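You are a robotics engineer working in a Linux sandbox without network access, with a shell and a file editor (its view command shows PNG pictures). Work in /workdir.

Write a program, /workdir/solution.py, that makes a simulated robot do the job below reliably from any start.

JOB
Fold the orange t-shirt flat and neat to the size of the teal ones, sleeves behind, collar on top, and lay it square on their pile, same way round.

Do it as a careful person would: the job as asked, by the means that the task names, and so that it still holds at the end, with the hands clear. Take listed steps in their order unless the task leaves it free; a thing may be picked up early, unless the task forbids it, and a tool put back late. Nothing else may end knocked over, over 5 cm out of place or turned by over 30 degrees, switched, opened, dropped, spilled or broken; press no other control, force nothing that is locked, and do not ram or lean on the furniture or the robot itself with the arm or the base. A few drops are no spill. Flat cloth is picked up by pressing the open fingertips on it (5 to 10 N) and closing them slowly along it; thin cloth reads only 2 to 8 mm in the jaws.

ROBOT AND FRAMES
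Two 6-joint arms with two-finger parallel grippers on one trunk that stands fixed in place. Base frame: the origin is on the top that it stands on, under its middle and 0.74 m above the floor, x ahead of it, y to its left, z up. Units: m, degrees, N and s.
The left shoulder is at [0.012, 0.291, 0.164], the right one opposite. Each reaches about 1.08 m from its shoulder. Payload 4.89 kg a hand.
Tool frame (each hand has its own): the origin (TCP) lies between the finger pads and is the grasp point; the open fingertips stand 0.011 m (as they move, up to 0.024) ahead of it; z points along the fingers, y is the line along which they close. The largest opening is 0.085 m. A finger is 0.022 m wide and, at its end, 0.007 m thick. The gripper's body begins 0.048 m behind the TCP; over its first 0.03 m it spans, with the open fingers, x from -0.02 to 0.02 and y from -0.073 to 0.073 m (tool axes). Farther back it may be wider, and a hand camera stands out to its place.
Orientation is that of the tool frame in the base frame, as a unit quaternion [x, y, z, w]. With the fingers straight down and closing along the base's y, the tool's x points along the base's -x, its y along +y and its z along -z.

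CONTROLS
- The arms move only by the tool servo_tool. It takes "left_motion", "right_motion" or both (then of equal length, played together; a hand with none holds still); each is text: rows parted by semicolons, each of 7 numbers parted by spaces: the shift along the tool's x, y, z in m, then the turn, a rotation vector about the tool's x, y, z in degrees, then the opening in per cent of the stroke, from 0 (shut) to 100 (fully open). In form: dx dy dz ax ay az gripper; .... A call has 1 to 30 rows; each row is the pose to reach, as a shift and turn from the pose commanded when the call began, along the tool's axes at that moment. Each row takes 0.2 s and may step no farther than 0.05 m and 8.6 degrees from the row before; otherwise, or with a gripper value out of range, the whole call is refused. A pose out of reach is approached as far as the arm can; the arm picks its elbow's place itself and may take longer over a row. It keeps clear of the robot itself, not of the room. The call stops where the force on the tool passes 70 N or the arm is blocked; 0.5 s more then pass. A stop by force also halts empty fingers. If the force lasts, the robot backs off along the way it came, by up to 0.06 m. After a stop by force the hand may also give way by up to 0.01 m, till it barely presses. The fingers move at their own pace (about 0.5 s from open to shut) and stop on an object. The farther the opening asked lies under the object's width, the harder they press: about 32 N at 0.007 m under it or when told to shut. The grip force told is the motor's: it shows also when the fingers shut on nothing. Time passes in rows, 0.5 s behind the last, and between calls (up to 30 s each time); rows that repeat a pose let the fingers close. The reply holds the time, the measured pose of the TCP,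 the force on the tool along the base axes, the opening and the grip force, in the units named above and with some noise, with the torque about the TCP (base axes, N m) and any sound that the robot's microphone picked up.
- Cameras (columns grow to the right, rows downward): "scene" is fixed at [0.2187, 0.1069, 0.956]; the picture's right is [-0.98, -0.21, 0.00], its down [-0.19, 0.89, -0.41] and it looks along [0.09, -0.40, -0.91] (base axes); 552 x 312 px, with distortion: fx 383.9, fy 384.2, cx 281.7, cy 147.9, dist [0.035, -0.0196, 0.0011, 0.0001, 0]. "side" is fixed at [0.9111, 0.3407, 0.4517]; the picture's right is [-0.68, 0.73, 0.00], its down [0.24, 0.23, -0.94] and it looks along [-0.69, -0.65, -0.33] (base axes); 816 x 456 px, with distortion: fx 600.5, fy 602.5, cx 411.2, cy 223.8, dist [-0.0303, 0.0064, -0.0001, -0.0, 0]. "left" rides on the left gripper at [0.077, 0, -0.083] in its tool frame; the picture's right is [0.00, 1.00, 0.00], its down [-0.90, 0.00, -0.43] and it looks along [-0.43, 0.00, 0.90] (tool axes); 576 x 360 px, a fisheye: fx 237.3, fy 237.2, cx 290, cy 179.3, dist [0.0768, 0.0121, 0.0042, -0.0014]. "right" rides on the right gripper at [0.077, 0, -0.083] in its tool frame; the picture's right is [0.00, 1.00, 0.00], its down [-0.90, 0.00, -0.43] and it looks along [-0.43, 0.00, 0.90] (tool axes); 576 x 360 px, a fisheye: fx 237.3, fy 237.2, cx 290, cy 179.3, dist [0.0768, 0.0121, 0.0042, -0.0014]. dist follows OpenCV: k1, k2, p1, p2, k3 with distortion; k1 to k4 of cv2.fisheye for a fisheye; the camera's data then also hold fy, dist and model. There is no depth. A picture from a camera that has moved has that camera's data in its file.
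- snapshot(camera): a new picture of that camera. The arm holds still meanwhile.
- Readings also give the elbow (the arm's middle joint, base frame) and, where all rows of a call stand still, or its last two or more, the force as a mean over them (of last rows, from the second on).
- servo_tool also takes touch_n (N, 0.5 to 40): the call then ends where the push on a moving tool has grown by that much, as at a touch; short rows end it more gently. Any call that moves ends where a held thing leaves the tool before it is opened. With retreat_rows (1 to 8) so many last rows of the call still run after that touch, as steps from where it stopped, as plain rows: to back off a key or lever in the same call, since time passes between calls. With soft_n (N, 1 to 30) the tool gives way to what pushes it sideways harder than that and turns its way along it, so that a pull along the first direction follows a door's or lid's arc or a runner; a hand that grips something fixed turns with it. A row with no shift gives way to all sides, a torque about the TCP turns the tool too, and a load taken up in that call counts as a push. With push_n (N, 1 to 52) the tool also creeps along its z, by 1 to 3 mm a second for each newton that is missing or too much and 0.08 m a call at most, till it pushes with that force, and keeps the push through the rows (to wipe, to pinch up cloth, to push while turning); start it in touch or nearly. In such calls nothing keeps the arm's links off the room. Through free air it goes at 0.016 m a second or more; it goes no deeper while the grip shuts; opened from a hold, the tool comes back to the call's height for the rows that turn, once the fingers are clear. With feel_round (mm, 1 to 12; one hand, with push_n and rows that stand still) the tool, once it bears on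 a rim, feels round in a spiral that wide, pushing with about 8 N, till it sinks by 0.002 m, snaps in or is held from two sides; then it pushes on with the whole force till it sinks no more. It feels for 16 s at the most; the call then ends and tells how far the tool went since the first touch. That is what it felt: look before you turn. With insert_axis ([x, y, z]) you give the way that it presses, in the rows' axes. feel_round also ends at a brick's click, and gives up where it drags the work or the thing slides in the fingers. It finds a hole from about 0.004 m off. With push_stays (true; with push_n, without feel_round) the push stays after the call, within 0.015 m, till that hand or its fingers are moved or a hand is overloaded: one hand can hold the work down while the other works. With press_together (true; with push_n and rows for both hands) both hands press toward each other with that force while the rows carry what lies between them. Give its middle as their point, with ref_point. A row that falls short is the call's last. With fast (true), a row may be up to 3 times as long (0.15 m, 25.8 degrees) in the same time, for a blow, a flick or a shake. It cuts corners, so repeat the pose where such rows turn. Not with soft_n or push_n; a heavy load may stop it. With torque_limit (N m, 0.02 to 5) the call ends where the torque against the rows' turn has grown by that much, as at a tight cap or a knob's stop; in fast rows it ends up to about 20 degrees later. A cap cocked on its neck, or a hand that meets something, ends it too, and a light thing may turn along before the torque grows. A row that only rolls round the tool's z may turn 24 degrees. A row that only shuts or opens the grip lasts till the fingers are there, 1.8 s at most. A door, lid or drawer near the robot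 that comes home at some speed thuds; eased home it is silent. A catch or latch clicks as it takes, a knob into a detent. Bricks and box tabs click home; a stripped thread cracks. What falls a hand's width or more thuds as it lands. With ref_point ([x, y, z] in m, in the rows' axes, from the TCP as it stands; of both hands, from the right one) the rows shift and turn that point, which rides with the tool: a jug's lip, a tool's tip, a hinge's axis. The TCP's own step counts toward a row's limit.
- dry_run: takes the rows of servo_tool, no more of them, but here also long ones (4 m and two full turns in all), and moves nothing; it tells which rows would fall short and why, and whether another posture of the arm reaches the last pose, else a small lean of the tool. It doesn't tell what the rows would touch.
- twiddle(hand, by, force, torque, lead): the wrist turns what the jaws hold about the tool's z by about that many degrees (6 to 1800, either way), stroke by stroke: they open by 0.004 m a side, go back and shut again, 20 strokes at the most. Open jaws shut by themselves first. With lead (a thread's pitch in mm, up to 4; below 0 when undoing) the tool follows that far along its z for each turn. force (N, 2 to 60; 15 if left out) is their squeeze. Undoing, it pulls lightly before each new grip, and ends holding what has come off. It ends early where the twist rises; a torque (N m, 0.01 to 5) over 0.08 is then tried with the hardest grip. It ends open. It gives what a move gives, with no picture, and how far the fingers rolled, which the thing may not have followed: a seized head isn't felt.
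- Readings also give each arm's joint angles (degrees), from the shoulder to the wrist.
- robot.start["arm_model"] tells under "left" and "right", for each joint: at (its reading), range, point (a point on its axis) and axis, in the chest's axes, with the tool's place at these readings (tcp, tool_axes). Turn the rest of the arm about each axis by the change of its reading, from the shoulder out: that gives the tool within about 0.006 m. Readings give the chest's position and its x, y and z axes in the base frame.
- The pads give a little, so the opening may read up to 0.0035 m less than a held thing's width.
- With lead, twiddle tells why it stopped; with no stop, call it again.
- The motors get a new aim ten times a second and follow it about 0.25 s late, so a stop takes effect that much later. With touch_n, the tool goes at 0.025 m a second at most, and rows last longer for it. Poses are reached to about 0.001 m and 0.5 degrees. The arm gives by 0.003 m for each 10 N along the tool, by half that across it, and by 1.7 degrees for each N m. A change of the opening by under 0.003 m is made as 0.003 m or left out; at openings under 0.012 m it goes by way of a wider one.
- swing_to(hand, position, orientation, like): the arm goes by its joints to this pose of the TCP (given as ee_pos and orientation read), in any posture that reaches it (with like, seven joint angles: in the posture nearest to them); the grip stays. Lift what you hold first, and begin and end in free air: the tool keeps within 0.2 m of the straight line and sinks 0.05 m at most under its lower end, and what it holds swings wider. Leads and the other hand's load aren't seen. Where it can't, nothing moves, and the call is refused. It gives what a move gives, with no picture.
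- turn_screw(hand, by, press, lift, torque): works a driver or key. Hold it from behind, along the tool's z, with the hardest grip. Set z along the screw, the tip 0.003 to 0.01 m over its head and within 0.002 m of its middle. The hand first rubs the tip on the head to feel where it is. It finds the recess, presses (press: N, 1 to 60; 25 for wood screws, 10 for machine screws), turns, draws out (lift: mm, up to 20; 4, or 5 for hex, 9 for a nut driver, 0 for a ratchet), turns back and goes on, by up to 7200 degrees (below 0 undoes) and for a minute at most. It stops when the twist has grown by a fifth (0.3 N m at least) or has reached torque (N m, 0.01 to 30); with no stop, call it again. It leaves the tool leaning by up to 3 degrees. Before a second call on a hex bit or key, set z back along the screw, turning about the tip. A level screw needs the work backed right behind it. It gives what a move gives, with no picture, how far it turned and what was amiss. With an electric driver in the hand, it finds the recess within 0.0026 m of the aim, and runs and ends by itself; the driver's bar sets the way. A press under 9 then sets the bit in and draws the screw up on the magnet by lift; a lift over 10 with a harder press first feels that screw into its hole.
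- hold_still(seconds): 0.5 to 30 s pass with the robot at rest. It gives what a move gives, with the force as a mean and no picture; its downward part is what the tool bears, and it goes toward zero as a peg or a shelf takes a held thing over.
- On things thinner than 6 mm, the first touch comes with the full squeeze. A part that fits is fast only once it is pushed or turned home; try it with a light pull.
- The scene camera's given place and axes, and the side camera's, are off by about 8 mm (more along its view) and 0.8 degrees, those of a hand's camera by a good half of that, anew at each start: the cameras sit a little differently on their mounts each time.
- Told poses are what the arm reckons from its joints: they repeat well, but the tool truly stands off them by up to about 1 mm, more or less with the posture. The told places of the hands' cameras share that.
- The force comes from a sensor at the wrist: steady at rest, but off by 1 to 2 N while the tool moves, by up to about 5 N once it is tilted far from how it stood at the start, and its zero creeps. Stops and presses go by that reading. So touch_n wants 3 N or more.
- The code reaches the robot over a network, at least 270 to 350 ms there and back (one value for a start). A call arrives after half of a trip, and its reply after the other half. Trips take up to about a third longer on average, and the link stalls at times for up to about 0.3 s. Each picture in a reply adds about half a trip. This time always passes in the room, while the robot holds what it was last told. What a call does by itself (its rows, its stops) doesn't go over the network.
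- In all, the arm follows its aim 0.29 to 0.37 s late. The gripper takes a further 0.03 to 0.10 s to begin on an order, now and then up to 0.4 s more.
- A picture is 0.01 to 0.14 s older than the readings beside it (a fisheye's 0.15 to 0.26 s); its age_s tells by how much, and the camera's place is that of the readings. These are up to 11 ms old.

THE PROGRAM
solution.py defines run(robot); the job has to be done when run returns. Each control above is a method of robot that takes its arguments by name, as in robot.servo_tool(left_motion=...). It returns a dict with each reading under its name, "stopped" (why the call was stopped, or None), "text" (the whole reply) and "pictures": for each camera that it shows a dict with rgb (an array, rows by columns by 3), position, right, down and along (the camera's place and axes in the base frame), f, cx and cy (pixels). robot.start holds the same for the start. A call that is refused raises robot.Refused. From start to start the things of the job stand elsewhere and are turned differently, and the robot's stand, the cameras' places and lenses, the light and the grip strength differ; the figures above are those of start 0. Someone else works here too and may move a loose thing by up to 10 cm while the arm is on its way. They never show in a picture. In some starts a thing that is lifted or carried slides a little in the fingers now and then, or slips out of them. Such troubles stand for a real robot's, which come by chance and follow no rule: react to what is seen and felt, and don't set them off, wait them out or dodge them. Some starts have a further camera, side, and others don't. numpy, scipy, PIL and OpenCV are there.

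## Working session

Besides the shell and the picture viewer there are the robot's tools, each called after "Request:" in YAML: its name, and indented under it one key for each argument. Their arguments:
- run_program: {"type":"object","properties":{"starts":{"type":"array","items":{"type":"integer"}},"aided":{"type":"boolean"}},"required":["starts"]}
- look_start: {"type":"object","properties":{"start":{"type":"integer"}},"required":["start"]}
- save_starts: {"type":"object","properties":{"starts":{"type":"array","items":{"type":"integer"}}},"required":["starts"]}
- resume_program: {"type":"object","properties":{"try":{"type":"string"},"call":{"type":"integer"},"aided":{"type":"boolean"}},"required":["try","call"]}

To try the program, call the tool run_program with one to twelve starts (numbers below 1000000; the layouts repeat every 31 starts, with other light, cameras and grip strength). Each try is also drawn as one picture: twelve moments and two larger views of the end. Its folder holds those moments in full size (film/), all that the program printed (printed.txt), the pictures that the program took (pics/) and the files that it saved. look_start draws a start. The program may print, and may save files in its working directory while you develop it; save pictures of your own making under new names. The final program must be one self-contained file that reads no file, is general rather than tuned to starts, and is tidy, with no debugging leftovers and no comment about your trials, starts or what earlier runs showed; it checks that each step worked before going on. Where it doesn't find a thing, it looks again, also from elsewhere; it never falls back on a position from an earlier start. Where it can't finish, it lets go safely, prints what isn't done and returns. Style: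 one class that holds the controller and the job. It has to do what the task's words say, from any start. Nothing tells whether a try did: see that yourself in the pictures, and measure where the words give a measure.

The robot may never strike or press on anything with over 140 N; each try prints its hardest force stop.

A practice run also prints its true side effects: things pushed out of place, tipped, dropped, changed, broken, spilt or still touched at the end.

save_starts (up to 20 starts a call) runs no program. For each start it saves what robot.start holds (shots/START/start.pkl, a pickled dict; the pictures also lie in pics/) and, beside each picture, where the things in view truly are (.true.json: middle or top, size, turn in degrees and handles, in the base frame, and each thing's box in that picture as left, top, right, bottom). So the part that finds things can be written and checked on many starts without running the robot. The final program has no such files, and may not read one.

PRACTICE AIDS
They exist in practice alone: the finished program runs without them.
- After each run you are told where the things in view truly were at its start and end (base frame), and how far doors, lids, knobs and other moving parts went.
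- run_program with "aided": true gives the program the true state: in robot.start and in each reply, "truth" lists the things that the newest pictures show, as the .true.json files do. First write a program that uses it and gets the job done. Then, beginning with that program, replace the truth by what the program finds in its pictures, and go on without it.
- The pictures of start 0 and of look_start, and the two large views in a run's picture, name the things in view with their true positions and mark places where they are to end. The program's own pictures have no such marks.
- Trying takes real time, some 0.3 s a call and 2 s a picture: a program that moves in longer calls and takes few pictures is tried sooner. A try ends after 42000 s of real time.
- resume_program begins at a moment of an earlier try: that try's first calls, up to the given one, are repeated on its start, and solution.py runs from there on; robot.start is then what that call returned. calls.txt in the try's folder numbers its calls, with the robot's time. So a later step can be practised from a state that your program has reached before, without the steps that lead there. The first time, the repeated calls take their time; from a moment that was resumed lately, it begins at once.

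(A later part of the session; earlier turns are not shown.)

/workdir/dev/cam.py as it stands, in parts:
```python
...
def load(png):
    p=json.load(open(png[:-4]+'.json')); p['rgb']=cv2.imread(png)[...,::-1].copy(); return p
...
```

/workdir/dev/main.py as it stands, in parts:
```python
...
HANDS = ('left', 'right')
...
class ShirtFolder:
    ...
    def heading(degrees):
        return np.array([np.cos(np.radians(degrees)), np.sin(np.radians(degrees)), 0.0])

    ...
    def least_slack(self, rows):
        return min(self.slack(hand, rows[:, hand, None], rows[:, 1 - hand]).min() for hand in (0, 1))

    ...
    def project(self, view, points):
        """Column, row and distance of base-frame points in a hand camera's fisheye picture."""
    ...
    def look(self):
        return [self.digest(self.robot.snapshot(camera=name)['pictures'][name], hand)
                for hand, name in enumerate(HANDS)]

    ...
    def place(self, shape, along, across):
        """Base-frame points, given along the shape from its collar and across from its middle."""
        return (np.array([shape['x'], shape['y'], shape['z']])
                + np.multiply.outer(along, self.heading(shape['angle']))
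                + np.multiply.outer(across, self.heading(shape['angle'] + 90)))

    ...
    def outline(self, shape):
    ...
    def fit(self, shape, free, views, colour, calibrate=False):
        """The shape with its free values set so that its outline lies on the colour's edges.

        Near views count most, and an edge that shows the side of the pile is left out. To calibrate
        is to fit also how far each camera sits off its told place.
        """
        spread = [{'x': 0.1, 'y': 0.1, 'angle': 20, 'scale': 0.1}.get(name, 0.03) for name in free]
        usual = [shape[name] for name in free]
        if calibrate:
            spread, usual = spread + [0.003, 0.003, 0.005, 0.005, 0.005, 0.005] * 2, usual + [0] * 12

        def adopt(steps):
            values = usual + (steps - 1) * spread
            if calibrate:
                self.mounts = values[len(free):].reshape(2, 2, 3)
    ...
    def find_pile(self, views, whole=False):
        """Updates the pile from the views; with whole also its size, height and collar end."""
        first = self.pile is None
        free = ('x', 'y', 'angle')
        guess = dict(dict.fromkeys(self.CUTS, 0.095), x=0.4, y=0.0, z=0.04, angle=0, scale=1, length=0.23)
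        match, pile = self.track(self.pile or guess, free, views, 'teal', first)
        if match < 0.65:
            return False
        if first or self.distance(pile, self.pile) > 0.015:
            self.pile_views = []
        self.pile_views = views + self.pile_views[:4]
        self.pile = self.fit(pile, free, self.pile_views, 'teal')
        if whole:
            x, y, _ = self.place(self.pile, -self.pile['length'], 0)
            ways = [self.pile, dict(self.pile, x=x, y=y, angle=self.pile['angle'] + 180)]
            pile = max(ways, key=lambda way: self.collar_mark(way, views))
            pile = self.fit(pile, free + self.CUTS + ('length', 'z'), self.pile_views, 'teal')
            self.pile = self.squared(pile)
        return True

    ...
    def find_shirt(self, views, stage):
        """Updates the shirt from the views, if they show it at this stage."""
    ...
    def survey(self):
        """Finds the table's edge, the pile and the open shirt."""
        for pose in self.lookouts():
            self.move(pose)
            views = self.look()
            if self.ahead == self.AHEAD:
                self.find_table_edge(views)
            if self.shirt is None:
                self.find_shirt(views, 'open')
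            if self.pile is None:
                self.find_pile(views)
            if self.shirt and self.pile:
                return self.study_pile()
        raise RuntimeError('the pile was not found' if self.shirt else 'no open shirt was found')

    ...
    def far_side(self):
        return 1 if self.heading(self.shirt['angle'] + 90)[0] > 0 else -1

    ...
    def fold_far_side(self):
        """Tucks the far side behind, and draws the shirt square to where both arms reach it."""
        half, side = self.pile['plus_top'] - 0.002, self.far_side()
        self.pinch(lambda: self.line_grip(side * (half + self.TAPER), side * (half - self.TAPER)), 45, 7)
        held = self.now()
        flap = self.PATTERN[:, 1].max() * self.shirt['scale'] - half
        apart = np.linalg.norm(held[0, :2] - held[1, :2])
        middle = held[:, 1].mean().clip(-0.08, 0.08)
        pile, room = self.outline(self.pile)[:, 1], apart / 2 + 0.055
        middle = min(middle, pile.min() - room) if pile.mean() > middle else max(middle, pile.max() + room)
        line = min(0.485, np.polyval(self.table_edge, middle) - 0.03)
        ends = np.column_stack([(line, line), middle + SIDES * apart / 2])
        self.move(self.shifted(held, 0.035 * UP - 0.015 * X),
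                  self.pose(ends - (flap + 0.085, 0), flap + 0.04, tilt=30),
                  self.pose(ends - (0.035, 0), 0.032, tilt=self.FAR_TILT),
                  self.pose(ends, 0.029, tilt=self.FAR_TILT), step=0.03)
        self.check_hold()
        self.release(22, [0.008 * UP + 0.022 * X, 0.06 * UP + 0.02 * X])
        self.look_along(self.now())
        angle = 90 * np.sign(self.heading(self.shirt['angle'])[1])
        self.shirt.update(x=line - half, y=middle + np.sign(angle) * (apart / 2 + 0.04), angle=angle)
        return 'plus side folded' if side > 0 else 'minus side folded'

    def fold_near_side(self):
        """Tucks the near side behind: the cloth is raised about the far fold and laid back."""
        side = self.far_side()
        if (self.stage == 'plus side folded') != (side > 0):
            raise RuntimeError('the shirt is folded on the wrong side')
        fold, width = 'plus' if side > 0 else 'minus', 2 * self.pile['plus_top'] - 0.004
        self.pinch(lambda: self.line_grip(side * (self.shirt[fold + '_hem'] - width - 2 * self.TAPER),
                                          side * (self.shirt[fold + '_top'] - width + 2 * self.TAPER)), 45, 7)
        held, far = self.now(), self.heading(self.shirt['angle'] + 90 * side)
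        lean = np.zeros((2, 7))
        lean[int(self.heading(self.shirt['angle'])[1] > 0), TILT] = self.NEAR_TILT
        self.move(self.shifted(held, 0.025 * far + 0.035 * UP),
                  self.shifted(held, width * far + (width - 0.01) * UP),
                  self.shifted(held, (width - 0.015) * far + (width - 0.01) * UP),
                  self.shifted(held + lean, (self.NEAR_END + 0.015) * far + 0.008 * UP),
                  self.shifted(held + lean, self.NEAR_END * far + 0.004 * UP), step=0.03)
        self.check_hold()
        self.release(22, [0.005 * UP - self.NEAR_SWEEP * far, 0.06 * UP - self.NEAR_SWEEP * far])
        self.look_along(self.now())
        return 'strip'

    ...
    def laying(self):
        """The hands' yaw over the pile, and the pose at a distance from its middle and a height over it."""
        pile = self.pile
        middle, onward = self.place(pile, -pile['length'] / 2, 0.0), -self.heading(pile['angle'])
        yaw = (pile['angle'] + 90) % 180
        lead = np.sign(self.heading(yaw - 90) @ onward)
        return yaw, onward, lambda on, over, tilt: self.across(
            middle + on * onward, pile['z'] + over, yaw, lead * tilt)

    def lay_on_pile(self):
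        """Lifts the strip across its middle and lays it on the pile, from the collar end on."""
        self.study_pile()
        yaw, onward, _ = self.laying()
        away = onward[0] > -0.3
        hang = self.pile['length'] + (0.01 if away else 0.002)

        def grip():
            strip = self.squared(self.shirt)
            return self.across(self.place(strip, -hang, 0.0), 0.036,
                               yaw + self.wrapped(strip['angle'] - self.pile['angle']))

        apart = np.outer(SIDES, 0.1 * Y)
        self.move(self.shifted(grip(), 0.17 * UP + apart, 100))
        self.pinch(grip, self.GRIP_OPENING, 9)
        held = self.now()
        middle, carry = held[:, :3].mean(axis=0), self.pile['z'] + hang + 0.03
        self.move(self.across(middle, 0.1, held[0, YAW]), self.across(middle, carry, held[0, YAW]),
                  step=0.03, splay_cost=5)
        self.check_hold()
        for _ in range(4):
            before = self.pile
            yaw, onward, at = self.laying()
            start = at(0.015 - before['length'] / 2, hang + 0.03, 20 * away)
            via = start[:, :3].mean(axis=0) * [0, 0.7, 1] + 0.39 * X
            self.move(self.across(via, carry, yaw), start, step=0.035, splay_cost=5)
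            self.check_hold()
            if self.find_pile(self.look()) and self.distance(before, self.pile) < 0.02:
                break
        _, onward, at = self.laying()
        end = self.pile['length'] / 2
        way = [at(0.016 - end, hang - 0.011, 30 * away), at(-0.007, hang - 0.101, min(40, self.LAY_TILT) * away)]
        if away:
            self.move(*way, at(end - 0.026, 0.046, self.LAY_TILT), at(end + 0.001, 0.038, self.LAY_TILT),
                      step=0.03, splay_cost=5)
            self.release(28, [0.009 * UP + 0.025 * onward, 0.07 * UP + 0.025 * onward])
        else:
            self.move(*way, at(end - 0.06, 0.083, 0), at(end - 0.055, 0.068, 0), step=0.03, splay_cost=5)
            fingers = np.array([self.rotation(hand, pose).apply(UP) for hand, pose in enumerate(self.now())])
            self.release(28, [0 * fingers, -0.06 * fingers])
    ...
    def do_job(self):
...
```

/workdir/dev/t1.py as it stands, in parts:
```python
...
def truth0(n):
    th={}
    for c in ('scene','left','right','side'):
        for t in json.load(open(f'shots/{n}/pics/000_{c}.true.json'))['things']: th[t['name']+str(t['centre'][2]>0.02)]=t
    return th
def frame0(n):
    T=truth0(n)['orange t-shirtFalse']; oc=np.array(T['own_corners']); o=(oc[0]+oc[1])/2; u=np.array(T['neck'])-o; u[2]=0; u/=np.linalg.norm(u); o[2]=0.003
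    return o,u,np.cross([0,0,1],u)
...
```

```bash
cd /workdir; cat dev/t2.py dev/fin.py dev/lay.py dev/mock.py dev/sheet.py; cat dev/e8.py
```

```text
# offline perception test on recorded pictures
import sys,time; sys.path.insert(0,'dev')
from main import *
import pickle,glob,json,re
from cam import load
from t1 import truth0,frame0
from elb import pose as campose
class R:
    def __init__(s,n): s.start=pickle.load(open(f'shots/{n}/start.pkl','rb'))
def views(F,files,w=0.085):
    rd=dict(F.robot.start)
    for f in files:
        h=f.split('_')[-1][:-4]; p,Rm=campose(f[:-4]+'.json'); rd[h+'_ee_pos']=p; rd[h+'_orientation']=Rm.as_quat(); rd[h+'_grip_width']=w
    F.reading=rd
    return [F.digest(load(f),HANDS.index(f.split('_')[-1][:-4])) for f in files]
def draw(F,v,shapes):
    im=v['rgb'].copy(); im[v['seen']==0]//=2; im[v['seen']==0,2]+=60
    for sh in shapes:
        if sh: c,r,_=F.project(v,F.outline(sh)); cv2.polylines(im,[np.int32(np.c_[c,r]*8)],True,(0,0,255),1,cv2.LINE_AA,3)
    return im[...,::-1]
if __name__=='__main__':
  ims=[]
  for n in map(int,sys.argv[1:]):
    d=f'runs/010_start{n}'; L=sorted(glob.glob(d+'/pics/*_left.png')+glob.glob(d+'/pics/*_right.png'))[2:]
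    F=ShirtFolder(R(n)); t=time.time(); V=views(F,L[:2]); F.find_table_edge(V); ok=F.find_shirt(V,'open'); F.shirt_views+=views(F,[d+'/pics/000_left.png',d+'/pics/000_right.png']); ok2=F.find_pile(V); t=time.time()-t
    o,u,v=frame0(n); e=lambda: (np.round(1000*(F.place(F.shirt,-F.shirt['length'],0.)-o)[:2]),np.round(1000*(F.place(F.shirt,0.,0.)-o-0.447*u)[:2]),round(F.shirt['scale'],3))
    print(n,ok,ok2,end=' ')
    ims.append(draw(F,V[0],[F.shirt,F.pile]))
    V=views(F,L[2:4]); t=time.time(); ok=F.find_shirt(V,'open'); print(ok,*e(),'%.1fs'%(time.time()-t),end=' | ')
    m=re.search(r'PILE (\S+) (\S+) (\S+) (\S+)',open(d+'/printed.txt').read()); pc=np.array([float(m[1]),float(m[2])]); pa=np.degrees(np.arctan2(float(m[4]),float(m[3])))
    F.pile_views+=views(F,L[2:4]); V=views(F,L[10:11]); ok=F.find_pile(V,whole=True); P=F.pile
    print(ok,np.round(1000*(F.place(P,-P['length']/2,0.)[:2]-pc)),'%.1f w%.3f l%.3f z%.3f'%(F.wrapped(P['angle']-pa),2*P['plus_top'],P['length'],P['z']))
    ims.append(draw(F,V[0],[F.pile]))
    for k,st in ((6,'plus side folded' if u[1]<0 else 'minus side folded'),(8,'strip')):
        V=views(F,L[k:k+2]); ok=F.find_shirt(V,st); S=F.shirt
        print('     ',st[:5],ok,'neck',np.round(F.place(S,-0.014,0.)[:2],3),'%.1f'%F.wrapped(S['angle']),[round(float(S[c]),3) for c in F.STAGES[st]],end='')
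    print('  true necks',re.findall(r'neck \[(\S+), (\S+),',open(d+'/printed.txt').read())[:2])
    ims.append(draw(F,V[1],[F.shirt]))
  ims=[cv2.resize(i,(448,280),interpolation=cv2.INTER_AREA) for i in ims[:9]]
  cv2.imwrite('dev/a.png',np.vstack([np.hstack(ims[i:i+3]) for i in range(0,len(ims),3)]))
import sys,re; sys.path.insert(0,'dev')
from cam import *
# usage: fin.py run starts...  -> final packet in the pile frame, pile outline drawn
ims=[]; res=0.001; H=0.16
for n in sys.argv[2:]:
    d=f'runs/{sys.argv[1]}_start{n}'; m=re.search(r'PILE (\S+) (\S+) (\S+) (\S+)',open(d+'/printed.txt').read())
    if not m: continue
    c=np.array([float(m[1]),float(m[2]),0.062]); u=np.array([float(m[3]),float(m[4]),0]); v=np.cross([0,0,1],u)
    f=sorted(glob.glob(d+'/pics/*_left.png')+glob.glob(d+'/pics/*_right.png'))[-1]; p=load(f)
    a=np.arange(H,-H,-res); A,B=np.meshgrid(a,a,indexing='ij')
    U,V=project(p,c+A[...,None]*u+B[...,None]*v); im=cv2.remap(p['rgb'],U.astype(np.float32),V.astype(np.float32),cv2.INTER_CUBIC)
    cv2.rectangle(im,(int((H-0.0945)/res),int((H-0.1145)/res)),(int((H+0.0945)/res),int((H+0.1145)/res)),(0,0,255),1)
    cv2.putText(im,n,(5,20),0,0.7,(255,255,0),2); ims.append(im)
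cols=min(4,len(ims))
while len(ims)%cols: ims.append(ims[0]*0)
cv2.imwrite('dev/a.png',np.vstack([np.hstack(ims[i:i+cols]) for i in range(0,len(ims),cols)])[...,::-1])
LAY={0: [0.293, -0.129], 1: [0.23, -0.081], 2: [0.271, 0.061], 3: [0.264, -0.083], 4: [0.307, 0.047], 5: [0.322, 0.004], 6: [0.23, 0.081], 7: [0.27, -0.126], 8: [0.272, -0.075], 9: [0.284, -0.086], 10: [0.247, -0.108], 11: [0.233, -0.059], 12: [0.233, -0.099], 13: [0.248, -0.065], 14: [0.319, -0.108], 15: [0.317, -0.014], 16: [0.237, -0.069], 17: [0.236, -0.086], 18: [0.296, 0.041], 19: [0.234, -0.113]}
import pickle,json,sys,numpy as np,copy
from scipy.spatial.transform import Rotation as Rot
class Mock:
    class Refused(Exception): pass
    def __init__(s,n):
        s.start=pickle.load(open(f'shots/{n}/start.pkl','rb')); th={}
        for c in ('scene','left','right','side'):
            for t in json.load(open(f'shots/{n}/pics/000_{c}.true.json'))['things']: th[t['name']+str(t['centre'])]=t
        if not any('teal' in k for k in th): th['p']=dict(name='teal',centre=[0.35,0.35,0.031],yaw=90); print('nopile')
        s.start['truth']=list(th.values()); s.st=dict(s.start); s.calls=0; s.pinches=0; s.ys=None
    def servo_tool(s,**kw):
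        s.calls+=1
        for h in ('left','right'):
            if h+'_motion' in kw:
                rows=np.array([[float(x) for x in r.split()] for r in kw[h+'_motion'].split(';')]); assert len(rows)<=30
                prev=np.zeros(7)
                for r in rows:
                    assert np.linalg.norm(r[:3]-prev[:3])<=0.05,r; assert np.degrees((Rot.from_rotvec(prev[3:6],degrees=True).inv()*Rot.from_rotvec(r[3:6],degrees=True)).magnitude())<=8.6; prev=r
                R=Rot.from_quat(s.st[h+'_orientation']); s.st[h+'_ee_pos']=list(np.array(s.st[h+'_ee_pos'])+R.apply(r[:3])); s.st[h+'_orientation']=list((R*Rot.from_rotvec(r[3:6],degrees=True)).as_quat()); s.st[h+'_grip_width']=max(r[6]*0.00085,0.0032)
        s.st['t']+=0.2*len(rows)+0.9
        if 'push_n' in kw: s.pinches+=1
        T=[t for t in s.start['truth'] if 'orange' in t['name']][0]
        if s.pinches==1 and r[6]>50:
            sg=np.sign(T['neck'][1]-T['centre'][1]); yc=(s.st['left_ee_pos'][1]+s.st['right_ee_pos'][1])/2; hy=yc-sg*0.2125
            T['own_corners']=[[0.228,hy,0],[0.415,hy,0],[0,0,0],[0,0,0]]; T['neck']=[0.393,hy+sg*0.432,0]; T['corners']=[[0.278,hy,0],[0.278,0,0],[0.46,0,0],[0.46,0,0]]
        return dict(s.st)
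    def snapshot(s,camera): return s.start
if __name__=='__main__':
    src=open('solution.py').read()
    for n in sys.argv[1:]:
        m=Mock(int(n)); G={}; exec(src,G)
        G['Base'].tr=lambda s:s.shirt_truth(); G['Base'].show=lambda s,t:print('  ['+t+']',end='')
        print('START',n); G['run'](m)
import sys,cv2,numpy as np,glob
# usage: sheet.py rundir cols width pattern...
d=sys.argv[1]; cols=int(sys.argv[2]); W=int(sys.argv[3]); fs=[]
for p in sys.argv[4:]: fs+=sorted(glob.glob(f'{d}/pics/{p}.png'))
ims=[]
for f in fs:
    im=cv2.imread(f); im=cv2.resize(im,(W,int(W*0.6)),interpolation=cv2.INTER_AREA if W<im.shape[1] else cv2.INTER_CUBIC); cv2.putText(im,f.split('/')[-1][:-4],(5,18),0,0.6,(255,255,0),2); ims.append(im)
while len(ims)%cols: ims.append(ims[0]*0)
cv2.imwrite('dev/a.png',np.vstack([np.hstack(ims[i:i+cols]) for i in range(0,len(ims),cols)]))
X=np.array([1.0,0,0]); Y=np.array([0,1.0,0])
def pile_truth(s):
    t=max([t for t in s.truth if 'teal' in t['name']],key=lambda t:t['centre'][2]); a=np.radians(t['yaw']+90)
    return v3(t['centre'],0),np.array([np.cos(a),np.sin(a),0])
def shirt_frame(s):
    T=s.shirt_truth()
    oc=np.array(T['own_corners']); o=(oc[0]+oc[1])/2; u=unit(v3(np.array(T['neck'])-o,0)); v=np.cross(UP,u)
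    return v3(o,0),u,(v if v[0]>0 else -v)
def side_folds(s,V):
    s.move({h:[(np.array([0.36,k*0.22,0.33]),down(k*Y),100)] for h,k in (('left',1),('right',-1))},step=0.048,turn=8.3); s.snap('left','right','scene')
    if not any('teal' in t['name'] for t in s.truth):
        s.move({h:[(np.array([0.4,k*0.4,0.33]),down(k*Y),100)] for h,k in (('left',1),('right',-1))},step=0.048); s.snap('left','right')
    pc,pu=pile_truth(s); s.pile=(pc,pu)
    for attempt in range(3):
        o,u,v=shirt_frame(s)
        hem,top=('left','right') if u[1]<0 else ('right','left')
        R={hem:down(-u),top:down(u)}
        P={hem:v3(o+0.02*u+0.094*v,0),top:v3(o+0.405*u+V['vs']*v,0)}
        s.move({h:[(P[h]+UP*0.2,R[h],100)] for h in HANDS},step=0.048,turn=8.3); s.snap('left','right')
        if np.linalg.norm(shirt_frame(s)[0]-o)<0.004: break
        print('MOVED',shirt_frame(s)[0]-o)
    s.pinch3(P,R); s.snap('left','right'); print('   shift',np.round(shirt_frame(s)[0]-o,3))
    sg=-np.sign(u[1]); pv=np.cross(UP,pu)
    gap=sg*pc[1]-0.115*abs(pu[1])-0.095*abs(pv[1])
    yc=(P['left'][1]+P['right'][1])/2; half=0.385/2
    yc=sg*min(sg*yc,gap-0.035-0.02-half); print('   yc',yc,(P['left'][1]+P['right'][1])/2)
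    X1,tilt=0.485,V['t1']
    y={'left':yc+half,'right':yc-half}; x1={hem:X1,top:X1-0.094+V['vs']}
    R0={'left':down(Y),'right':down(-Y)}; R1={h:lean(R0[h],-X,tilt) for h in HANDS}
    s.move({h:[(P[h]+0.06*UP-0.015*v,R[h],0),(np.array([x1[h]-0.25,y[h],0.205]),lean(R0[h],-X,30),0),(np.array([x1[h]-0.035,y[h],0.032]),R1[h],0),(np.array([x1[h]-0.015,y[h],0.029]),R1[h],0),(np.array([x1[h],y[h],0.029]),R1[h],0)] for h in HANDS},step=0.03); s.show('laid')
    s.move({h:[(s.pos(h)+0.005*UP,None,22),(s.pos(h)+0.005*UP,None,22),(s.pos(h)+0.012*UP+0.022*X,None,22),(s.pos(h)+0.06*UP+0.02*X,None,22),(np.array([0.35,y[h],0.2]),R0[h],100)] for h in HANDS},step=0.048,turn=8.3)
    s.snap('left','right'); T=s.tr()
    oc=np.array(T['own_corners']); neck=np.array(T['neck']); near=min(oc[:2],key=lambda p:p[0]); u=Y*np.sign(u[1])
    P={hem:v3(near+0.0725*X+0.02*u,0),top:v3(neck-V['vs']*X-0.029*u,0)}
    s.pinch3(P,R0)
    s.move({h:[(v3(P[h],0.06)+0.025*X,R0[h],0),(v3(P[h],0.2)+0.185*X,R0[h],0),(v3(P[h],0.2)+0.17*X,R0[h],0),(v3(P[h],0.034)+0.012*X,R0[h],0),(v3(P[h],0.03)-0.003*X,R0[h],0)] for h in HANDS},step=0.03); s.show('down')
    s.move({h:[(s.pos(h)+0.002*UP,None,22),(s.pos(h)+0.002*UP,None,22),(s.pos(h)+0.004*UP-0.012*X,None,22),(s.pos(h)+0.008*UP-0.024*X,None,22),(s.pos(h)+0.06*UP-0.024*X,None,22),(np.array([0.38,y[h]*0.8+0.2*yc,0.22]),R0[h],100)] for h in HANDS},step=0.048)
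    s.snap('left','right'); s.tr()
def strip_truth(s):
    T=s.shirt_truth(); c=np.array(T['corners']); neck=np.array(T['neck']); hemy=np.mean(np.array(T['own_corners'])[:2,1])
    xs=np.sort(c[:,0]); return (xs[0]+xs[1])/2,(xs[2]+xs[3])/2,hemy,neck[1]
def pair(c,side,g,splay,tilt=0):
    """left hand at c+g*side, right at c-g*side; a positive tilt swings the fingers towards the robot"""
    out={}
    for h,sg,sp in zip(HANDS,(1,-1),splay):
        out[h]=(c+sg*g*side,lean(lean(down(sg*side),-sg*side,sp),np.cross(UP,side),tilt))
    return out
def best(c,side,g,splay,tilt,need=0.044,wt=0.3,also=None):
    C=[(abs(a)*(2 if a<0 else 1)+abs(b)*(2 if b<0 else 1)+wt*abs(t-tilt),a,b,t) for a in (-12,-8,-4,0,4,8,14) for b in (-12,-8,-4,0,4,8,14) for t in range(-10,61,5)]
    top=None
    for _,a,b,t in sorted(C):
        p=pair(c,side,g,(splay[0]+a,splay[1]+b),t); k=clearance(p)
        if also is not None: k=min(k,clearance({h:(p[h][0]+also,p[h][1]) for h in HANDS}))
        if top is None or k[0]>top[0][0]: top=(k,p,a,b,t)
        if k[0]>=need: break
    print('   best',top[0],top[2:]); return top[1]
def ways(seq,grip=0): return {h:[(*p[h],grip) for p in seq] for h in HANDS}
def rotz(v,deg): return Rot.from_euler('z',deg,degrees=True).apply(v)
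def pile_look(s,pc):
    near='left' if pc[1]>0 else 'right'; far='right' if near=='left' else 'left'; sg=np.sign(pc[1])
    for t in (0,10,20,30,40):
        R=lean(down(sg*Y),-X,t); p=v3(pc,0.36)+0.035*sg*Y+0.002*t*X-R.apply([0.077,0,-0.083])
        if clearance({near:(p,R)})[0]>0.05: break
    s.move({near:[(p,R,100)],far:[(np.array([0.4,-0.12*sg,0.25]),down(-sg*Y),100)]},step=0.048,turn=8.3)
    s.snap(near)
def run(robot):
    s=Base(robot); c0=np.array(s.shirt_truth()['centre'][:2])
    key=min(LAY,key=lambda k:np.linalg.norm(c0-LAY[k])); V=dict(DEF,**VAR.get(key,{})); print('variant',key,V)
    side_folds(s,V)
    x0,x1,hy,ny=strip_truth(s); pile_look(s,s.pile[0]); pc,pu=pile_truth(s); out=pu if pu[0]>0 else -pu; side=np.cross(UP,out)
    ang=np.degrees(np.arctan2(side[1],side[0]))-180
    g=V['g']; sp=V['sp']; c=np.array([(x0+x1)/2,ny+np.sign(hy-ny)*0.226,0])
    while clearance(pair(v3(c,0.03),-X,g,sp))[0]<0.036: sp=(sp[0]+1,sp[1]+1)
    sp2=(sp[0]+V['d'],sp[1]+V['d']); p=pair(c,-X,g,sp); print('   splay',sp)
    s.move({'left':[(p['left'][0]+0.13*UP+0.1*Y-0.02*X,p['left'][1],V['op'])],'right':[(p['right'][0]+0.13*UP-0.1*Y+0.02*X,p['right'][1],V['op'])]},step=0.048,turn=8.3)
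    s.pinch3({h:p[h][0] for h in HANDS},{h:p[h][1] for h in HANDS},opening=V['op'],force=9,rows=7,z=0.036)
    s.move(ways([pair(v3(c,0.1),-X,g,sp),best(v3(c,0.31),-X,g,sp2,0)]),step=0.03); s.show('up'); s.snap('left','right','side'); s.tr()
    w=-pu; pref=45 if w[0]>0 else -10
    first=v3(pc,0.31)-0.1*w; mid=v3(pc,0.31); mid[0]=0.38; mid[1]*=0.75
    s.move(ways([best((v3(c,0.31)+mid)/2,rotz(-X,ang/2),g,sp2,0),best(mid,side,g,sp2,15 if w[0]>0 else 0)]),step=0.035); s.snap('left','right')
    if w[0]>0: seq=[best(first,side,g,sp2,20),best(v3(pc,0.27)-0.098*w,side,g,sp2,30),best(v3(pc,0.18)-0.007*w,side,g,sp2,40),best(v3(pc,0.088)+0.088*w,side,g,sp2,45,also=0.06*w+0.05*UP),best(v3(pc,0.08)+0.113*w,side,g,sp2,45,also=0.035*w+0.06*UP)]
    else: seq=[best(first,side,g,sp2,0),best(v3(pc,0.27)-0.098*w,side,g,sp2,0),best(v3(pc,0.18)-0.007*w,side,g,sp2,10,need=0.04)]+[best(v3(pc,z)+e*w,side,g,sp2,10,need=0.036) for e,z in V['end']]
    s.move(ways(seq),step=0.03); s.show('laid'); s.snap('left','right'); s.tr()
    o2=28
    if w[0]>0: s.move({h:[(s.pos(h)+0.005*UP,None,o2),(s.pos(h)+0.005*UP,None,o2),(s.pos(h)+0.012*UP+0.025*w,None,o2),(s.pos(h)+0.07*UP+0.025*w,None,o2)] for h in HANDS},step=0.03)
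    else: s.move({h:[(s.pos(h),None,o2),(s.pos(h),None,o2),(s.pos(h),None,o2),(s.pos(h)-0.06*s.rot(h).apply(UP),None,o2)] for h in HANDS},step=0.03)
    s.move({h:[(s.pos(h)+0.06*UP-0.03*w+(0.08 if k*pc[1]<0 else 0.03)*k*Y,None,100)] for h,k in (('left',1),('right',-1))},step=0.045)
    pile_look(s,pc); s.snap('side'); T=s.tr(); pv=np.cross(UP,pu); pc,pu=pile_truth(s)
    rel=lambda q:[round(float((v3(q,0)-pc)@k),3) for k in (pu,pv)]
    print('RESULT',key,'top',T['top_z'],'cor',sorted(rel(q) for q in T['corners']),'neck',rel(T['neck']),'own',[rel(q) for q in T['own_corners']]); print('PILE',*pc[:2],*pu[:2])
DEF=dict(g=0.06,sp=(10,12),d=5,op=55,vs=0.092,t1=27,end=0.113,sweep=0.015)
VAR={0:dict(g=0.068,sp=(7,9),d=0),1:dict(g=0.068,sp=(7,9),d=10),3:dict(g=0.052,sp=(13,15),d=0,t1=12),5:dict(g=0.052,sp=(13,15),d=10),7:dict(vs=0.084),8:dict(g=0.075,sp=(5,7),d=5,t1=12),
 9:dict(g=0.068,sp=(7,9),d=18),10:dict(d=10,op=70),11:dict(d=10,op=42),2:dict(end=[(0.055,0.125),(0.06,0.11)]),4:dict(d=10,end=[(0.075,0.105),(0.09,0.085)]),6:dict(g=0.068,sp=(7,9),end=[(0.06,0.12),(0.075,0.09)])}
```

```bash
cd /workdir; sed -n 420,432p dev/main.py; cat dev/t1.py dev/cam.py; python -c "
import pickle
s=pickle.load(open('shots/3/start.pkl','rb')); print(s.keys()); print(s['pictures'].keys(), s['pictures']['left'].keys())"; cat shots/3/pics/000_scene.true.json | head -c 2500; nproc
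```

```text
        near = self.fit(shape, free, views, colour)
        found = (self.agreement(near, cover, known), near)
        if found[0] < 0.9 or any_way:
            angles = shape['angle'] + (np.arange(0, 360, 6) if any_way else np.arange(-48, 49, 6))
            anywhere = self.fit(self.search(shape, cover, known, angles), free, views, colour)
            found = max(found, (self.agreement(anywhere, cover, known), anywhere), key=lambda f: f[0])
        return found

    def collar_mark(self, shape, views):
        """How much darker the collar's seams are than the cloth about them, in the nearest view."""
        view = min(views, key=lambda v: np.linalg.norm(v['position'] - self.place(shape, -0.1, 0)))
        along, across = np.meshgrid(np.arange(-0.075, -0.025, 0.002), np.arange(-0.04, 0.04, 0.002))
        patch = self.sample(dict(view, green=np.float32(view['rgb'][..., 1])), 'green',
import sys; sys.path.insert(0,'dev')
from cam import *
def truth0(n):
    th={}
    for c in ('scene','left','right','side'):
        for t in json.load(open(f'shots/{n}/pics/000_{c}.true.json'))['things']: th[t['name']+str(t['centre'][2]>0.02)]=t
    return th
def frame0(n):
    T=truth0(n)['orange t-shirtFalse']; oc=np.array(T['own_corners']); o=(oc[0]+oc[1])/2; u=np.array(T['neck'])-o; u[2]=0; u/=np.linalg.norm(u); o[2]=0.003
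    return o,u,np.cross([0,0,1],u)
if __name__=='__main__':
    acc=0;k=0
    for n in (1,2,3,4,5,6,8,9,10,11):
        o,u,v=frame0(n); h='002_left' if u[1]>0 else '003_right'; p=load(f'runs/010_start{n}/pics/{h}.png')
        A,B=np.meshgrid(np.arange(0.48,-0.03,-0.001),np.arange(0.3,-0.3,-0.001),indexing='ij')
        U,V=project(p,o+A[...,None]*u+B[...,None]*v); im=cv2.remap(p['rgb'],U.astype(np.float32),V.astype(np.float32),cv2.INTER_LINEAR).astype(float)
        c=np.clip(((im[...,0]-im[...,2])/(im.sum(2)+1)-0.05)/0.28,0,1); acc=acc+c+c[:,::-1]; k+=2
    m=(acc/k>0.45).astype(np.uint8); c=max(cv2.findContours(m,0,1)[0],key=len); q=cv2.approxPolyDP(c,2.5,True)[:,0]
    print([(round(0.48-y/1000,3),round(0.3-x/1000,3)) for x,y in q.tolist()])
    st=[pickle.load(open(f'shots/{n}/start.pkl','rb')) for n in (0,3,6,12)]
    for s in st: print(str(s['arm_model']['left'])[:230], s['chest position'] if 'chest position' in s else [k for k in s if 'chest' in k])
    print([sum('teal' in k for k in truth0(n)) for n in range(20)],{tuple(t['size']) for n in range(20) for t in truth0(n).values() if 'size' in t})
import numpy as np, cv2, json, pickle, glob
def project(pic, P):
    P=np.asarray(P,float); d=P-np.asarray(pic['position'])
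    x,y,z=d@np.asarray(pic['right']),d@np.asarray(pic['down']),d@np.asarray(pic['along'])
    k=np.asarray(pic['dist'])
    if pic['model']=='fisheye':
        r=np.hypot(x,y)+1e-12; t=np.arctan2(r,z); t2=t*t
        s=t*(1+t2*(k[0]+t2*(k[1]+t2*(k[2]+t2*k[3]))))/r
        a,b=x*s,y*s; ok=t<1.15
    else:
        zz=np.maximum(z,1e-3); a,b=x/zz,y/zz; r2=a*a+b*b
        s=1+r2*(k[0]+r2*(k[1]+r2*k[4]))
        a,b=a*s+2*k[2]*a*b+k[3]*(r2+2*a*a), b*s+k[2]*(r2+2*b*b)+2*k[3]*a*b
        ok=(z>0.01)&(r2<1.2)
    u=pic['f']*a+pic['cx']; v=pic['fy']*b+pic['cy']
    return np.where(ok,u,-1e4),np.where(ok,v,-1e4)
def ortho(pic,z=0.003,x0=-0.3,x1=0.8,y0=-0.8,y1=0.8,res=0.002):
    xs=np.arange(x1,x0,-res); ys=np.arange(y1,y0,-res)
    X,Y=np.meshgrid(xs,ys,indexing='ij')
    u,v=project(pic,np.dstack([X,Y,np.full_like(X,z)]))
    return cv2.remap(pic['rgb'],u.astype(np.float32),v.astype(np.float32),cv2.INTER_LINEAR)
def load(png):
    p=json.load(open(png[:-4]+'.json')); p['rgb']=cv2.imread(png)[...,::-1].copy(); return p
def grid(im,x1=0.8,y1=0.8,res=0.002,step=0.1):
    im=im.copy()
    for x in np.arange(-1,1,step):
        r=int(round((x1-x)/res))
        if 0<=r<im.shape[0]: im[r]=im[r]*0.6+np.array([255,255,255])*0.4*(1 if abs(x)>1e-6 else 0); cv2.putText(im,'%.1f'%x,(0,r-2),0,0.35,(255,255,0),1)
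    for y in np.arange(-1,1,step):
        c=int(round((y1-y)/res))
        if 0<=c<im.shape[1]: im[:,c]=im[:,c]*0.6+np.array([255,255,255])*0.4*(1 if abs(y)>1e-6 else 0); cv2.putText(im,'%.1f'%y,(c+2,10),0,0.35,(255,255,0),1)
    return im
dict_keys(['stopped', 'text', 't', 'left_ee_pos', 'left_orientation', 'left_ft_force', 'left_ft_torque', 'left_grip_width', 'left_grasp_force', 'left_joint angles', 'left_elbow', 'right_ee_pos', 'right_orientation', 'right_ft_force', 'right_ft_torque', 'right_grip_width', 'right_grasp_force', 'right_joint angles', 'right_elbow', 'chest position', 'chest axes', 'pictures', 'arm_model'])
dict_keys(['scene', 'right', 'left', 'side']) dict_keys(['position', 'right', 'down', 'along', 'f', 'cx', 'cy', 'fy', 'dist', 'model', 'age_s', 'rgb'])
{"time_s": 0.0, "things": [{"name": "orange t-shirt", "centre": [0.264, -0.083, 0.002], "corners": [[-0.001, -0.164, 0.003], [0.499, -0.23, 0.003], [0.46, 0.125, 0.002], [0.129, 0.168, 0.002]], "top_z": 0.008, "own_corners": [[0.46, 0.125, 0.002], [0.129, 0.168, 0.002], [-0.001, -0.164, 0.003], [0.499, -0.23, 0.003]], "lies_open": 1.0, "neck": [0.238, -0.284, 0.002], "box": [228, 82, 368, 221]}, {"name": "folded teal t-shirt", "centre": [0.386, 0.345, 0.031], "size": [0.189, 0.229, 0.021], "yaw": 83.0, "tilt": 0, "foot_top_z": [0.021, 0.042], "box": [162, 173, 231, 246]}, {"name": "folded teal t-shirt", "centre": [0.389, 0.36, 0.01], "size": [0.189, 0.229, 0.021], "yaw": 80.0, "tilt": 0, "foot_top_z": [-0.002, 0.022]}]}2
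```

View /workdir/start0/pics/000_scene.png

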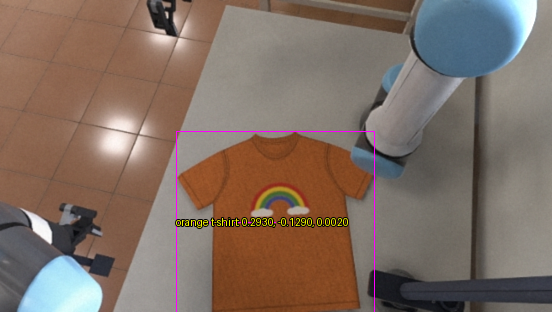

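```bash
cd /workdir; python - <<'E'
import re
s=open('dev/main.py').read()
s=s.replace("""spread = [{'x': 0.1, 'y': 0.1, 'angle': 20, 'scale': 0.1}.get(name, 0.03) for name in free]""",
"""spread = [{'x': 0.1, 'y': 0.1, 'z': 0.002, 'angle': 20, 'scale': 0.1}.get(name, 0.03) for name in free]""")
s=s.replace("x=0.4, y=0.0, z=0.04, angle=0, scale=1, length=0.23)","x=0.4, y=0.0, z=0.031, angle=0, scale=1, length=0.22)")
s=s.replace("dict.fromkeys(self.CUTS, 0.095)","dict.fromkeys(self.CUTS, 0.09)")
s=s.replace("""            pile = self.fit(pile, free + self.CUTS + ('length', 'z'), self.pile_views, 'teal')""","""            pile = self.fit(dict(pile, z=guess['z']), free + self.CUTS + ('length', 'z'), self.pile_views, 'teal')""")
s=s.replace("""        \"\"\"Finds the table's edge, the pile and the open shirt.\"\"\"
        for pose""","""        \"\"\"Finds the table's edge, the pile and the open shirt.\"\"\"
        first_views = self.look()
        for pose""")
s=s.replace("""            if self.shirt is None:
                self.find_shirt(views, 'open')
""","""            if self.shirt is None and self.find_shirt(views, 'open'):
                self.shirt_views += first_views
""")
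s=s.replace("half, side = self.pile['plus_top'] - 0.002, self.far_side()","half, side = self.pile['plus_top'] + 0.002, self.far_side()")
s=s.replace("2 * self.pile['plus_top'] - 0.004","2 * self.pile['plus_top'] + 0.004")
s=s.replace("middle + on * onward, pile['z'] + over, yaw, lead * tilt)","middle + on * onward, pile['z'] + 0.011 + over, yaw, lead * tilt)")
s=s.replace("hang = self.pile['length'] + (0.01 if away else 0.002)","hang = self.pile['length'] + (0.018 if away else 0.01)")
s=s.replace("self.pile['z'] + hang + 0.03","self.pile['z'] + hang + 0.041")
s=s.replace("at(0.015 - before['length'] / 2,","at(0.011 - before['length'] / 2,")
s=s.replace("end = self.pile['length'] / 2\n","end = self.pile['length'] / 2 + 0.004\n")
open('dev/main.py','w').write(s)
E
cat > dev/mock2.py <<'E'
# synthetic robot + renderer for main.py
import sys,time,pickle,json,traceback; sys.path.insert(0,'dev')
from main import *
from t1 import truth0,frame0
class Mock:
    class Refused(Exception): pass
    def __init__(s,n):
        s.start=pickle.load(open(f'shots/{n}/start.pkl','rb')); s.st=dict(s.start); s.calls=0; s.snaps=0; s.F=ShirtFolder(s); s.pinches=0; s.hold=False; s.log=[]
        o,u,v=frame0(n); t=o+0.447*u; s.shirt=dict(x=t[0],y=t[1],z=0.004,angle=np.degrees(np.arctan2(u[1],u[0])),scale=1,length=1,**dict.fromkeys(s.F.CUTS,1.0))
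        T=truth0(n).get('folded teal t-shirtTrue') or dict(centre=[0.35,0.35,0.031],yaw=90); a=T['yaw']+90; c=np.array(T['centre'])+0.11*s.F.heading(a); s.rev=c[1]<0
        s.pile=dict(x=c[0],y=c[1],z=0.031,angle=a,scale=1,length=0.221,**dict.fromkeys(s.F.CUTS,0.09)); s.rays={}
    def servo_tool(s,**kw):
        s.calls+=1
        for h in HANDS:
            rows=np.array([[float(x) for x in r.split()] for r in kw[h+'_motion'].split(';')]); assert len(rows)<=30
            prev=np.zeros(7)
            for r in rows:
                assert np.linalg.norm(r[:3]-prev[:3])<=0.05,r; assert np.degrees((Rotation.from_rotvec(prev[3:6],degrees=True).inv()*Rotation.from_rotvec(r[3:6],degrees=True)).magnitude())<=8.6; prev=r
            R=Rotation.from_quat(s.st[h+'_orientation']); s.st[h+'_ee_pos']=np.array(s.st[h+'_ee_pos'])+R.apply(r[:3]); s.st[h+'_orientation']=list((R*Rotation.from_rotvec(r[3:6],degrees=True)).as_quat()); s.st[h+'_grip_width']=max(r[6]*0.00085,0.0032)
        s.st['t']+=0.2*len(rows)+0.9; P=np.array([s.st[h+'_ee_pos'] for h in HANDS])
        if 'push_n' in kw:
            s.pinches+=1; s.hold=True; F=s.F; rel=P-F.place(s.shirt,0.,0.); s.al=rel@F.heading(s.shirt['angle']); s.ac=rel@F.heading(s.shirt['angle']+90); s.log.append(np.round(np.c_[s.al,s.ac],3).tolist())
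            for h in HANDS: s.st[h+'_ee_pos'][2]-=0.008
        elif s.hold and r[6]>10:
            s.hold=False; side='plus' if s.ac[0]>0 else 'minus'
            if s.pinches<3: s.shirt.update({side+'_hem':abs(s.ac[s.al.argmin()]),side+'_top':abs(s.ac[s.al.argmax()])},length=0.447)
            if s.pinches==1:
                a=90*np.sign(s.F.heading(s.shirt['angle'])[1]); k=s.al.argmax(); s.shirt.update(angle=a,x=P[k,0]-0.02-abs(s.ac[k]),y=P[k,1]-np.sign(a)*s.al[k])
            if s.pinches==3: s.shirt=dict(s.pile,z=0.06)
        return dict(s.st)
    def snapshot(s,camera):
        p=dict(s.start['pictures'][camera]); R=Rotation.from_quat(s.st[camera+'_orientation'])
        p['position']=s.st[camera+'_ee_pos']+R.apply([0.077,0,-0.083]); ax=R.apply([[0,1,0],[-0.902,0,-0.431],[-0.431,0,0.902]]); p['right'],p['down'],p['along']=ax; s.snaps+=1
        v=dict(p,hand=0,axes=ax); im=np.full(p['rgb'].shape,150,np.uint8)
        def poly(P,c):
            a,b,_=s.F.project(v,P); cv2.fillPoly(im,[np.int32(np.c_[a,b]*8)],c,cv2.LINE_AA,3)
        rect=lambda x0,x1,y0,y1:np.vstack([np.linspace(a,b,60) for a,b in zip(*(lambda q:(q,np.roll(q,-1,0)))(np.array([(x0,y0,0),(x1,y0,0),(x1,y1,0),(x0,y1,0)])))])
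        if not s.rev: poly(rect(0.56,1.5,-1.2,1.2),(150,110,90))
        poly(s.F.outline(s.pile),(30,140,140)); poly(s.F.place(s.pile,np.array([-.045,-.05,-.05,-.045]),np.array([-.03,-.03,.03,.03])),(15,90,90))
        if not s.hold: poly(s.F.outline(s.shirt),(200,100,40))
        p['rgb']=im; return dict(s.st,pictures={camera:p})
class F(ShirtFolder):
    worst=9
    def play(s,rows,**o):
        k=s.least_slack(rows)
        if k<-0.001: print('   slack %.3f in'%k,[f.name for f in traceback.extract_stack()[-4:-1]],np.round(rows[-1,:,:6],2).tolist())
        super().play(rows,**o)
if __name__=='__main__':
    for n in map(int,sys.argv[1:]):
        m=Mock(n); f=F(m); t=time.time()
        try: f.do_job(); e='ok'
        except RuntimeError as x: e=str(x)+str([q.name for q in traceback.extract_tb(x.__traceback__)])
        print(n,e,'t %.0f calls %d snaps %d cpu %.0f'%(m.st['t'],m.calls,m.snaps,time.time()-t),m.log)
E
python dev/mock2.py 3 6
```

```text
   slack -0.004 in ['do_job', 'lay_on_pile', 'move'] [[0.29, 0.41, 0.31, 82.77, 20.0, 13.0], [0.28, 0.31, 0.31, -97.23, 20.0, 15.0]]
3 ok t 65 calls 25 snaps 22 cpu 5 [[[-0.429, 0.093], [-0.04, 0.093]], [[-0.429, -0.095], [-0.04, -0.094]], [[-0.239, -0.053], [-0.24, 0.051]]]
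6 ok t 65 calls 25 snaps 22 cpu 5 [[[-0.04, -0.094], [-0.428, -0.093]], [[-0.04, 0.093], [-0.428, 0.095]], [[-0.231, 0.052], [-0.232, -0.052]]]
```

```bash
cd /workdir; python dev/mock2.py 0 1 2 4 5 7 8 9 10 11 12 13 14 15 16 17 18 19 | cut -c1-190
```

```text
0 no open shirt was found['<module>', 'do_job', 'survey'] t 14 calls 5 snaps 12 cpu 5 []
1 the arms have no room for the next move['<module>', 'do_job', 'lay_on_pile', 'move', 'plan'] t 51 calls 20 snaps 18 cpu 5 [[[-0.429, 0.093], [-0.04, 0.093]], [[-0.429, -0.095], [-0.04, -0.
2 ok t 64 calls 25 snaps 22 cpu 4 [[[-0.04, -0.093], [-0.428, -0.093]], [[-0.04, 0.094], [-0.428, 0.095]], [[-0.231, 0.053], [-0.231, -0.051]]]
4 the arms have no room for the next move['<module>', 'do_job', 'lay_on_pile', 'move', 'plan'] t 51 calls 20 snaps 18 cpu 4 [[[-0.04, -0.093], [-0.428, -0.093]], [[-0.04, 0.093], [-0.428, 0.
5 no open shirt was found['<module>', 'do_job', 'survey'] t 14 calls 5 snaps 12 cpu 5 []
7 ok t 65 calls 25 snaps 22 cpu 7 [[[-0.428, 0.093], [-0.04, 0.093]], [[-0.428, -0.094], [-0.04, -0.094]], [[-0.24, -0.053], [-0.24, 0.051]]]
8 ok t 66 calls 25 snaps 22 cpu 6 [[[-0.429, 0.093], [-0.04, 0.093]], [[-0.429, -0.095], [-0.04, -0.094]], [[-0.239, -0.053], [-0.24, 0.051]]]
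9 ok t 64 calls 25 snaps 22 cpu 5 [[[-0.428, 0.093], [-0.04, 0.093]], [[-0.428, -0.094], [-0.04, -0.093]], [[-0.239, -0.052], [-0.239, 0.052]]]
10 ok t 65 calls 25 snaps 22 cpu 6 [[[-0.428, 0.093], [-0.04, 0.093]], [[-0.428, -0.094], [-0.04, -0.093]], [[-0.239, -0.052], [-0.239, 0.052]]]
   slack -0.032 in ['do_job', 'survey', 'move'] [[0.4, 0.22, 0.3, 90.0, 0.0, 0.0], [0.4, -0.22, 0.3, -90.0, 0.0, 0.0]]
   slack -0.006 in ['do_job', 'lay_on_pile', 'move'] [[0.26, 0.45, 0.31, 78.96, 20.0, 13.0], [0.24, 0.35, 0.31, -101.04, 20.0, 15.0]]
11 ok t 66 calls 25 snaps 22 cpu 5 [[[-0.429, 0.093], [-0.041, 0.093]], [[-0.429, -0.094], [-0.041, -0.094]], [[-0.24, -0.052], [-0.24, 0.052]]]
   slack -0.006 in ['do_job', 'lay_on_pile', 'move'] [[0.27, 0.37, 0.31, 79.88, 20.0, 13.0], [0.25, 0.27, 0.31, -100.12, 20.0, 15.0]]
12 ok t 64 calls 25 snaps 22 cpu 5 [[[-0.428, 0.093], [-0.04, 0.093]], [[-0.428, -0.094], [-0.04, -0.094]], [[-0.239, -0.052], [-0.239, 0.052]]]
13 the arms have no room for the next move['<module>', 'do_job', 'lay_on_pile', 'move', 'plan'] t 50 calls 20 snaps 18 cpu 4 [[[-0.429, 0.093], [-0.041, 0.093]], [[-0.429, -0.095], [-0.041, 
14 no open shirt was found['<module>', 'do_job', 'survey'] t 14 calls 5 snaps 12 cpu 4 []
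15 no open shirt was found['<module>', 'do_job', 'survey'] t 14 calls 5 snaps 12 cpu 4 []
16 ok t 66 calls 25 snaps 22 cpu 6 [[[-0.428, 0.093], [-0.04, 0.093]], [[-0.428, -0.094], [-0.04, -0.093]], [[-0.239, -0.052], [-0.239, 0.052]]]
17 the arms have no room for the next move['<module>', 'do_job', 'lay_on_pile', 'move', 'plan'] t 51 calls 20 snaps 18 cpu 5 [[[-0.428, 0.093], [-0.04, 0.093]], [[-0.428, -0.094], [-0.04, -0
   slack -0.003 in ['do_job', 'lay_on_pile', 'move'] [[0.28, 0.47, 0.31, 108.99, 20.0, 13.0], [0.32, 0.37, 0.31, -71.01, 10.0, 15.0]]
18 ok t 70 calls 26 snaps 24 cpu 7 [[[-0.428, 0.094], [-0.041, 0.094]], [[-0.429, -0.095], [-0.041, -0.093]], [[-0.24, -0.052], [-0.24, 0.052]]]
   slack -0.011 in ['do_job', 'survey', 'move'] [[0.4, 0.22, 0.3, 90.0, 0.0, 0.0], [0.4, -0.22, 0.3, -90.0, 0.0, 0.0]]
19 ok t 65 calls 25 snaps 22 cpu 5 [[[-0.429, 0.093], [-0.04, 0.093]], [[-0.429, -0.095], [-0.04, -0.094]], [[-0.236, -0.053], [-0.237, 0.051]]]
```

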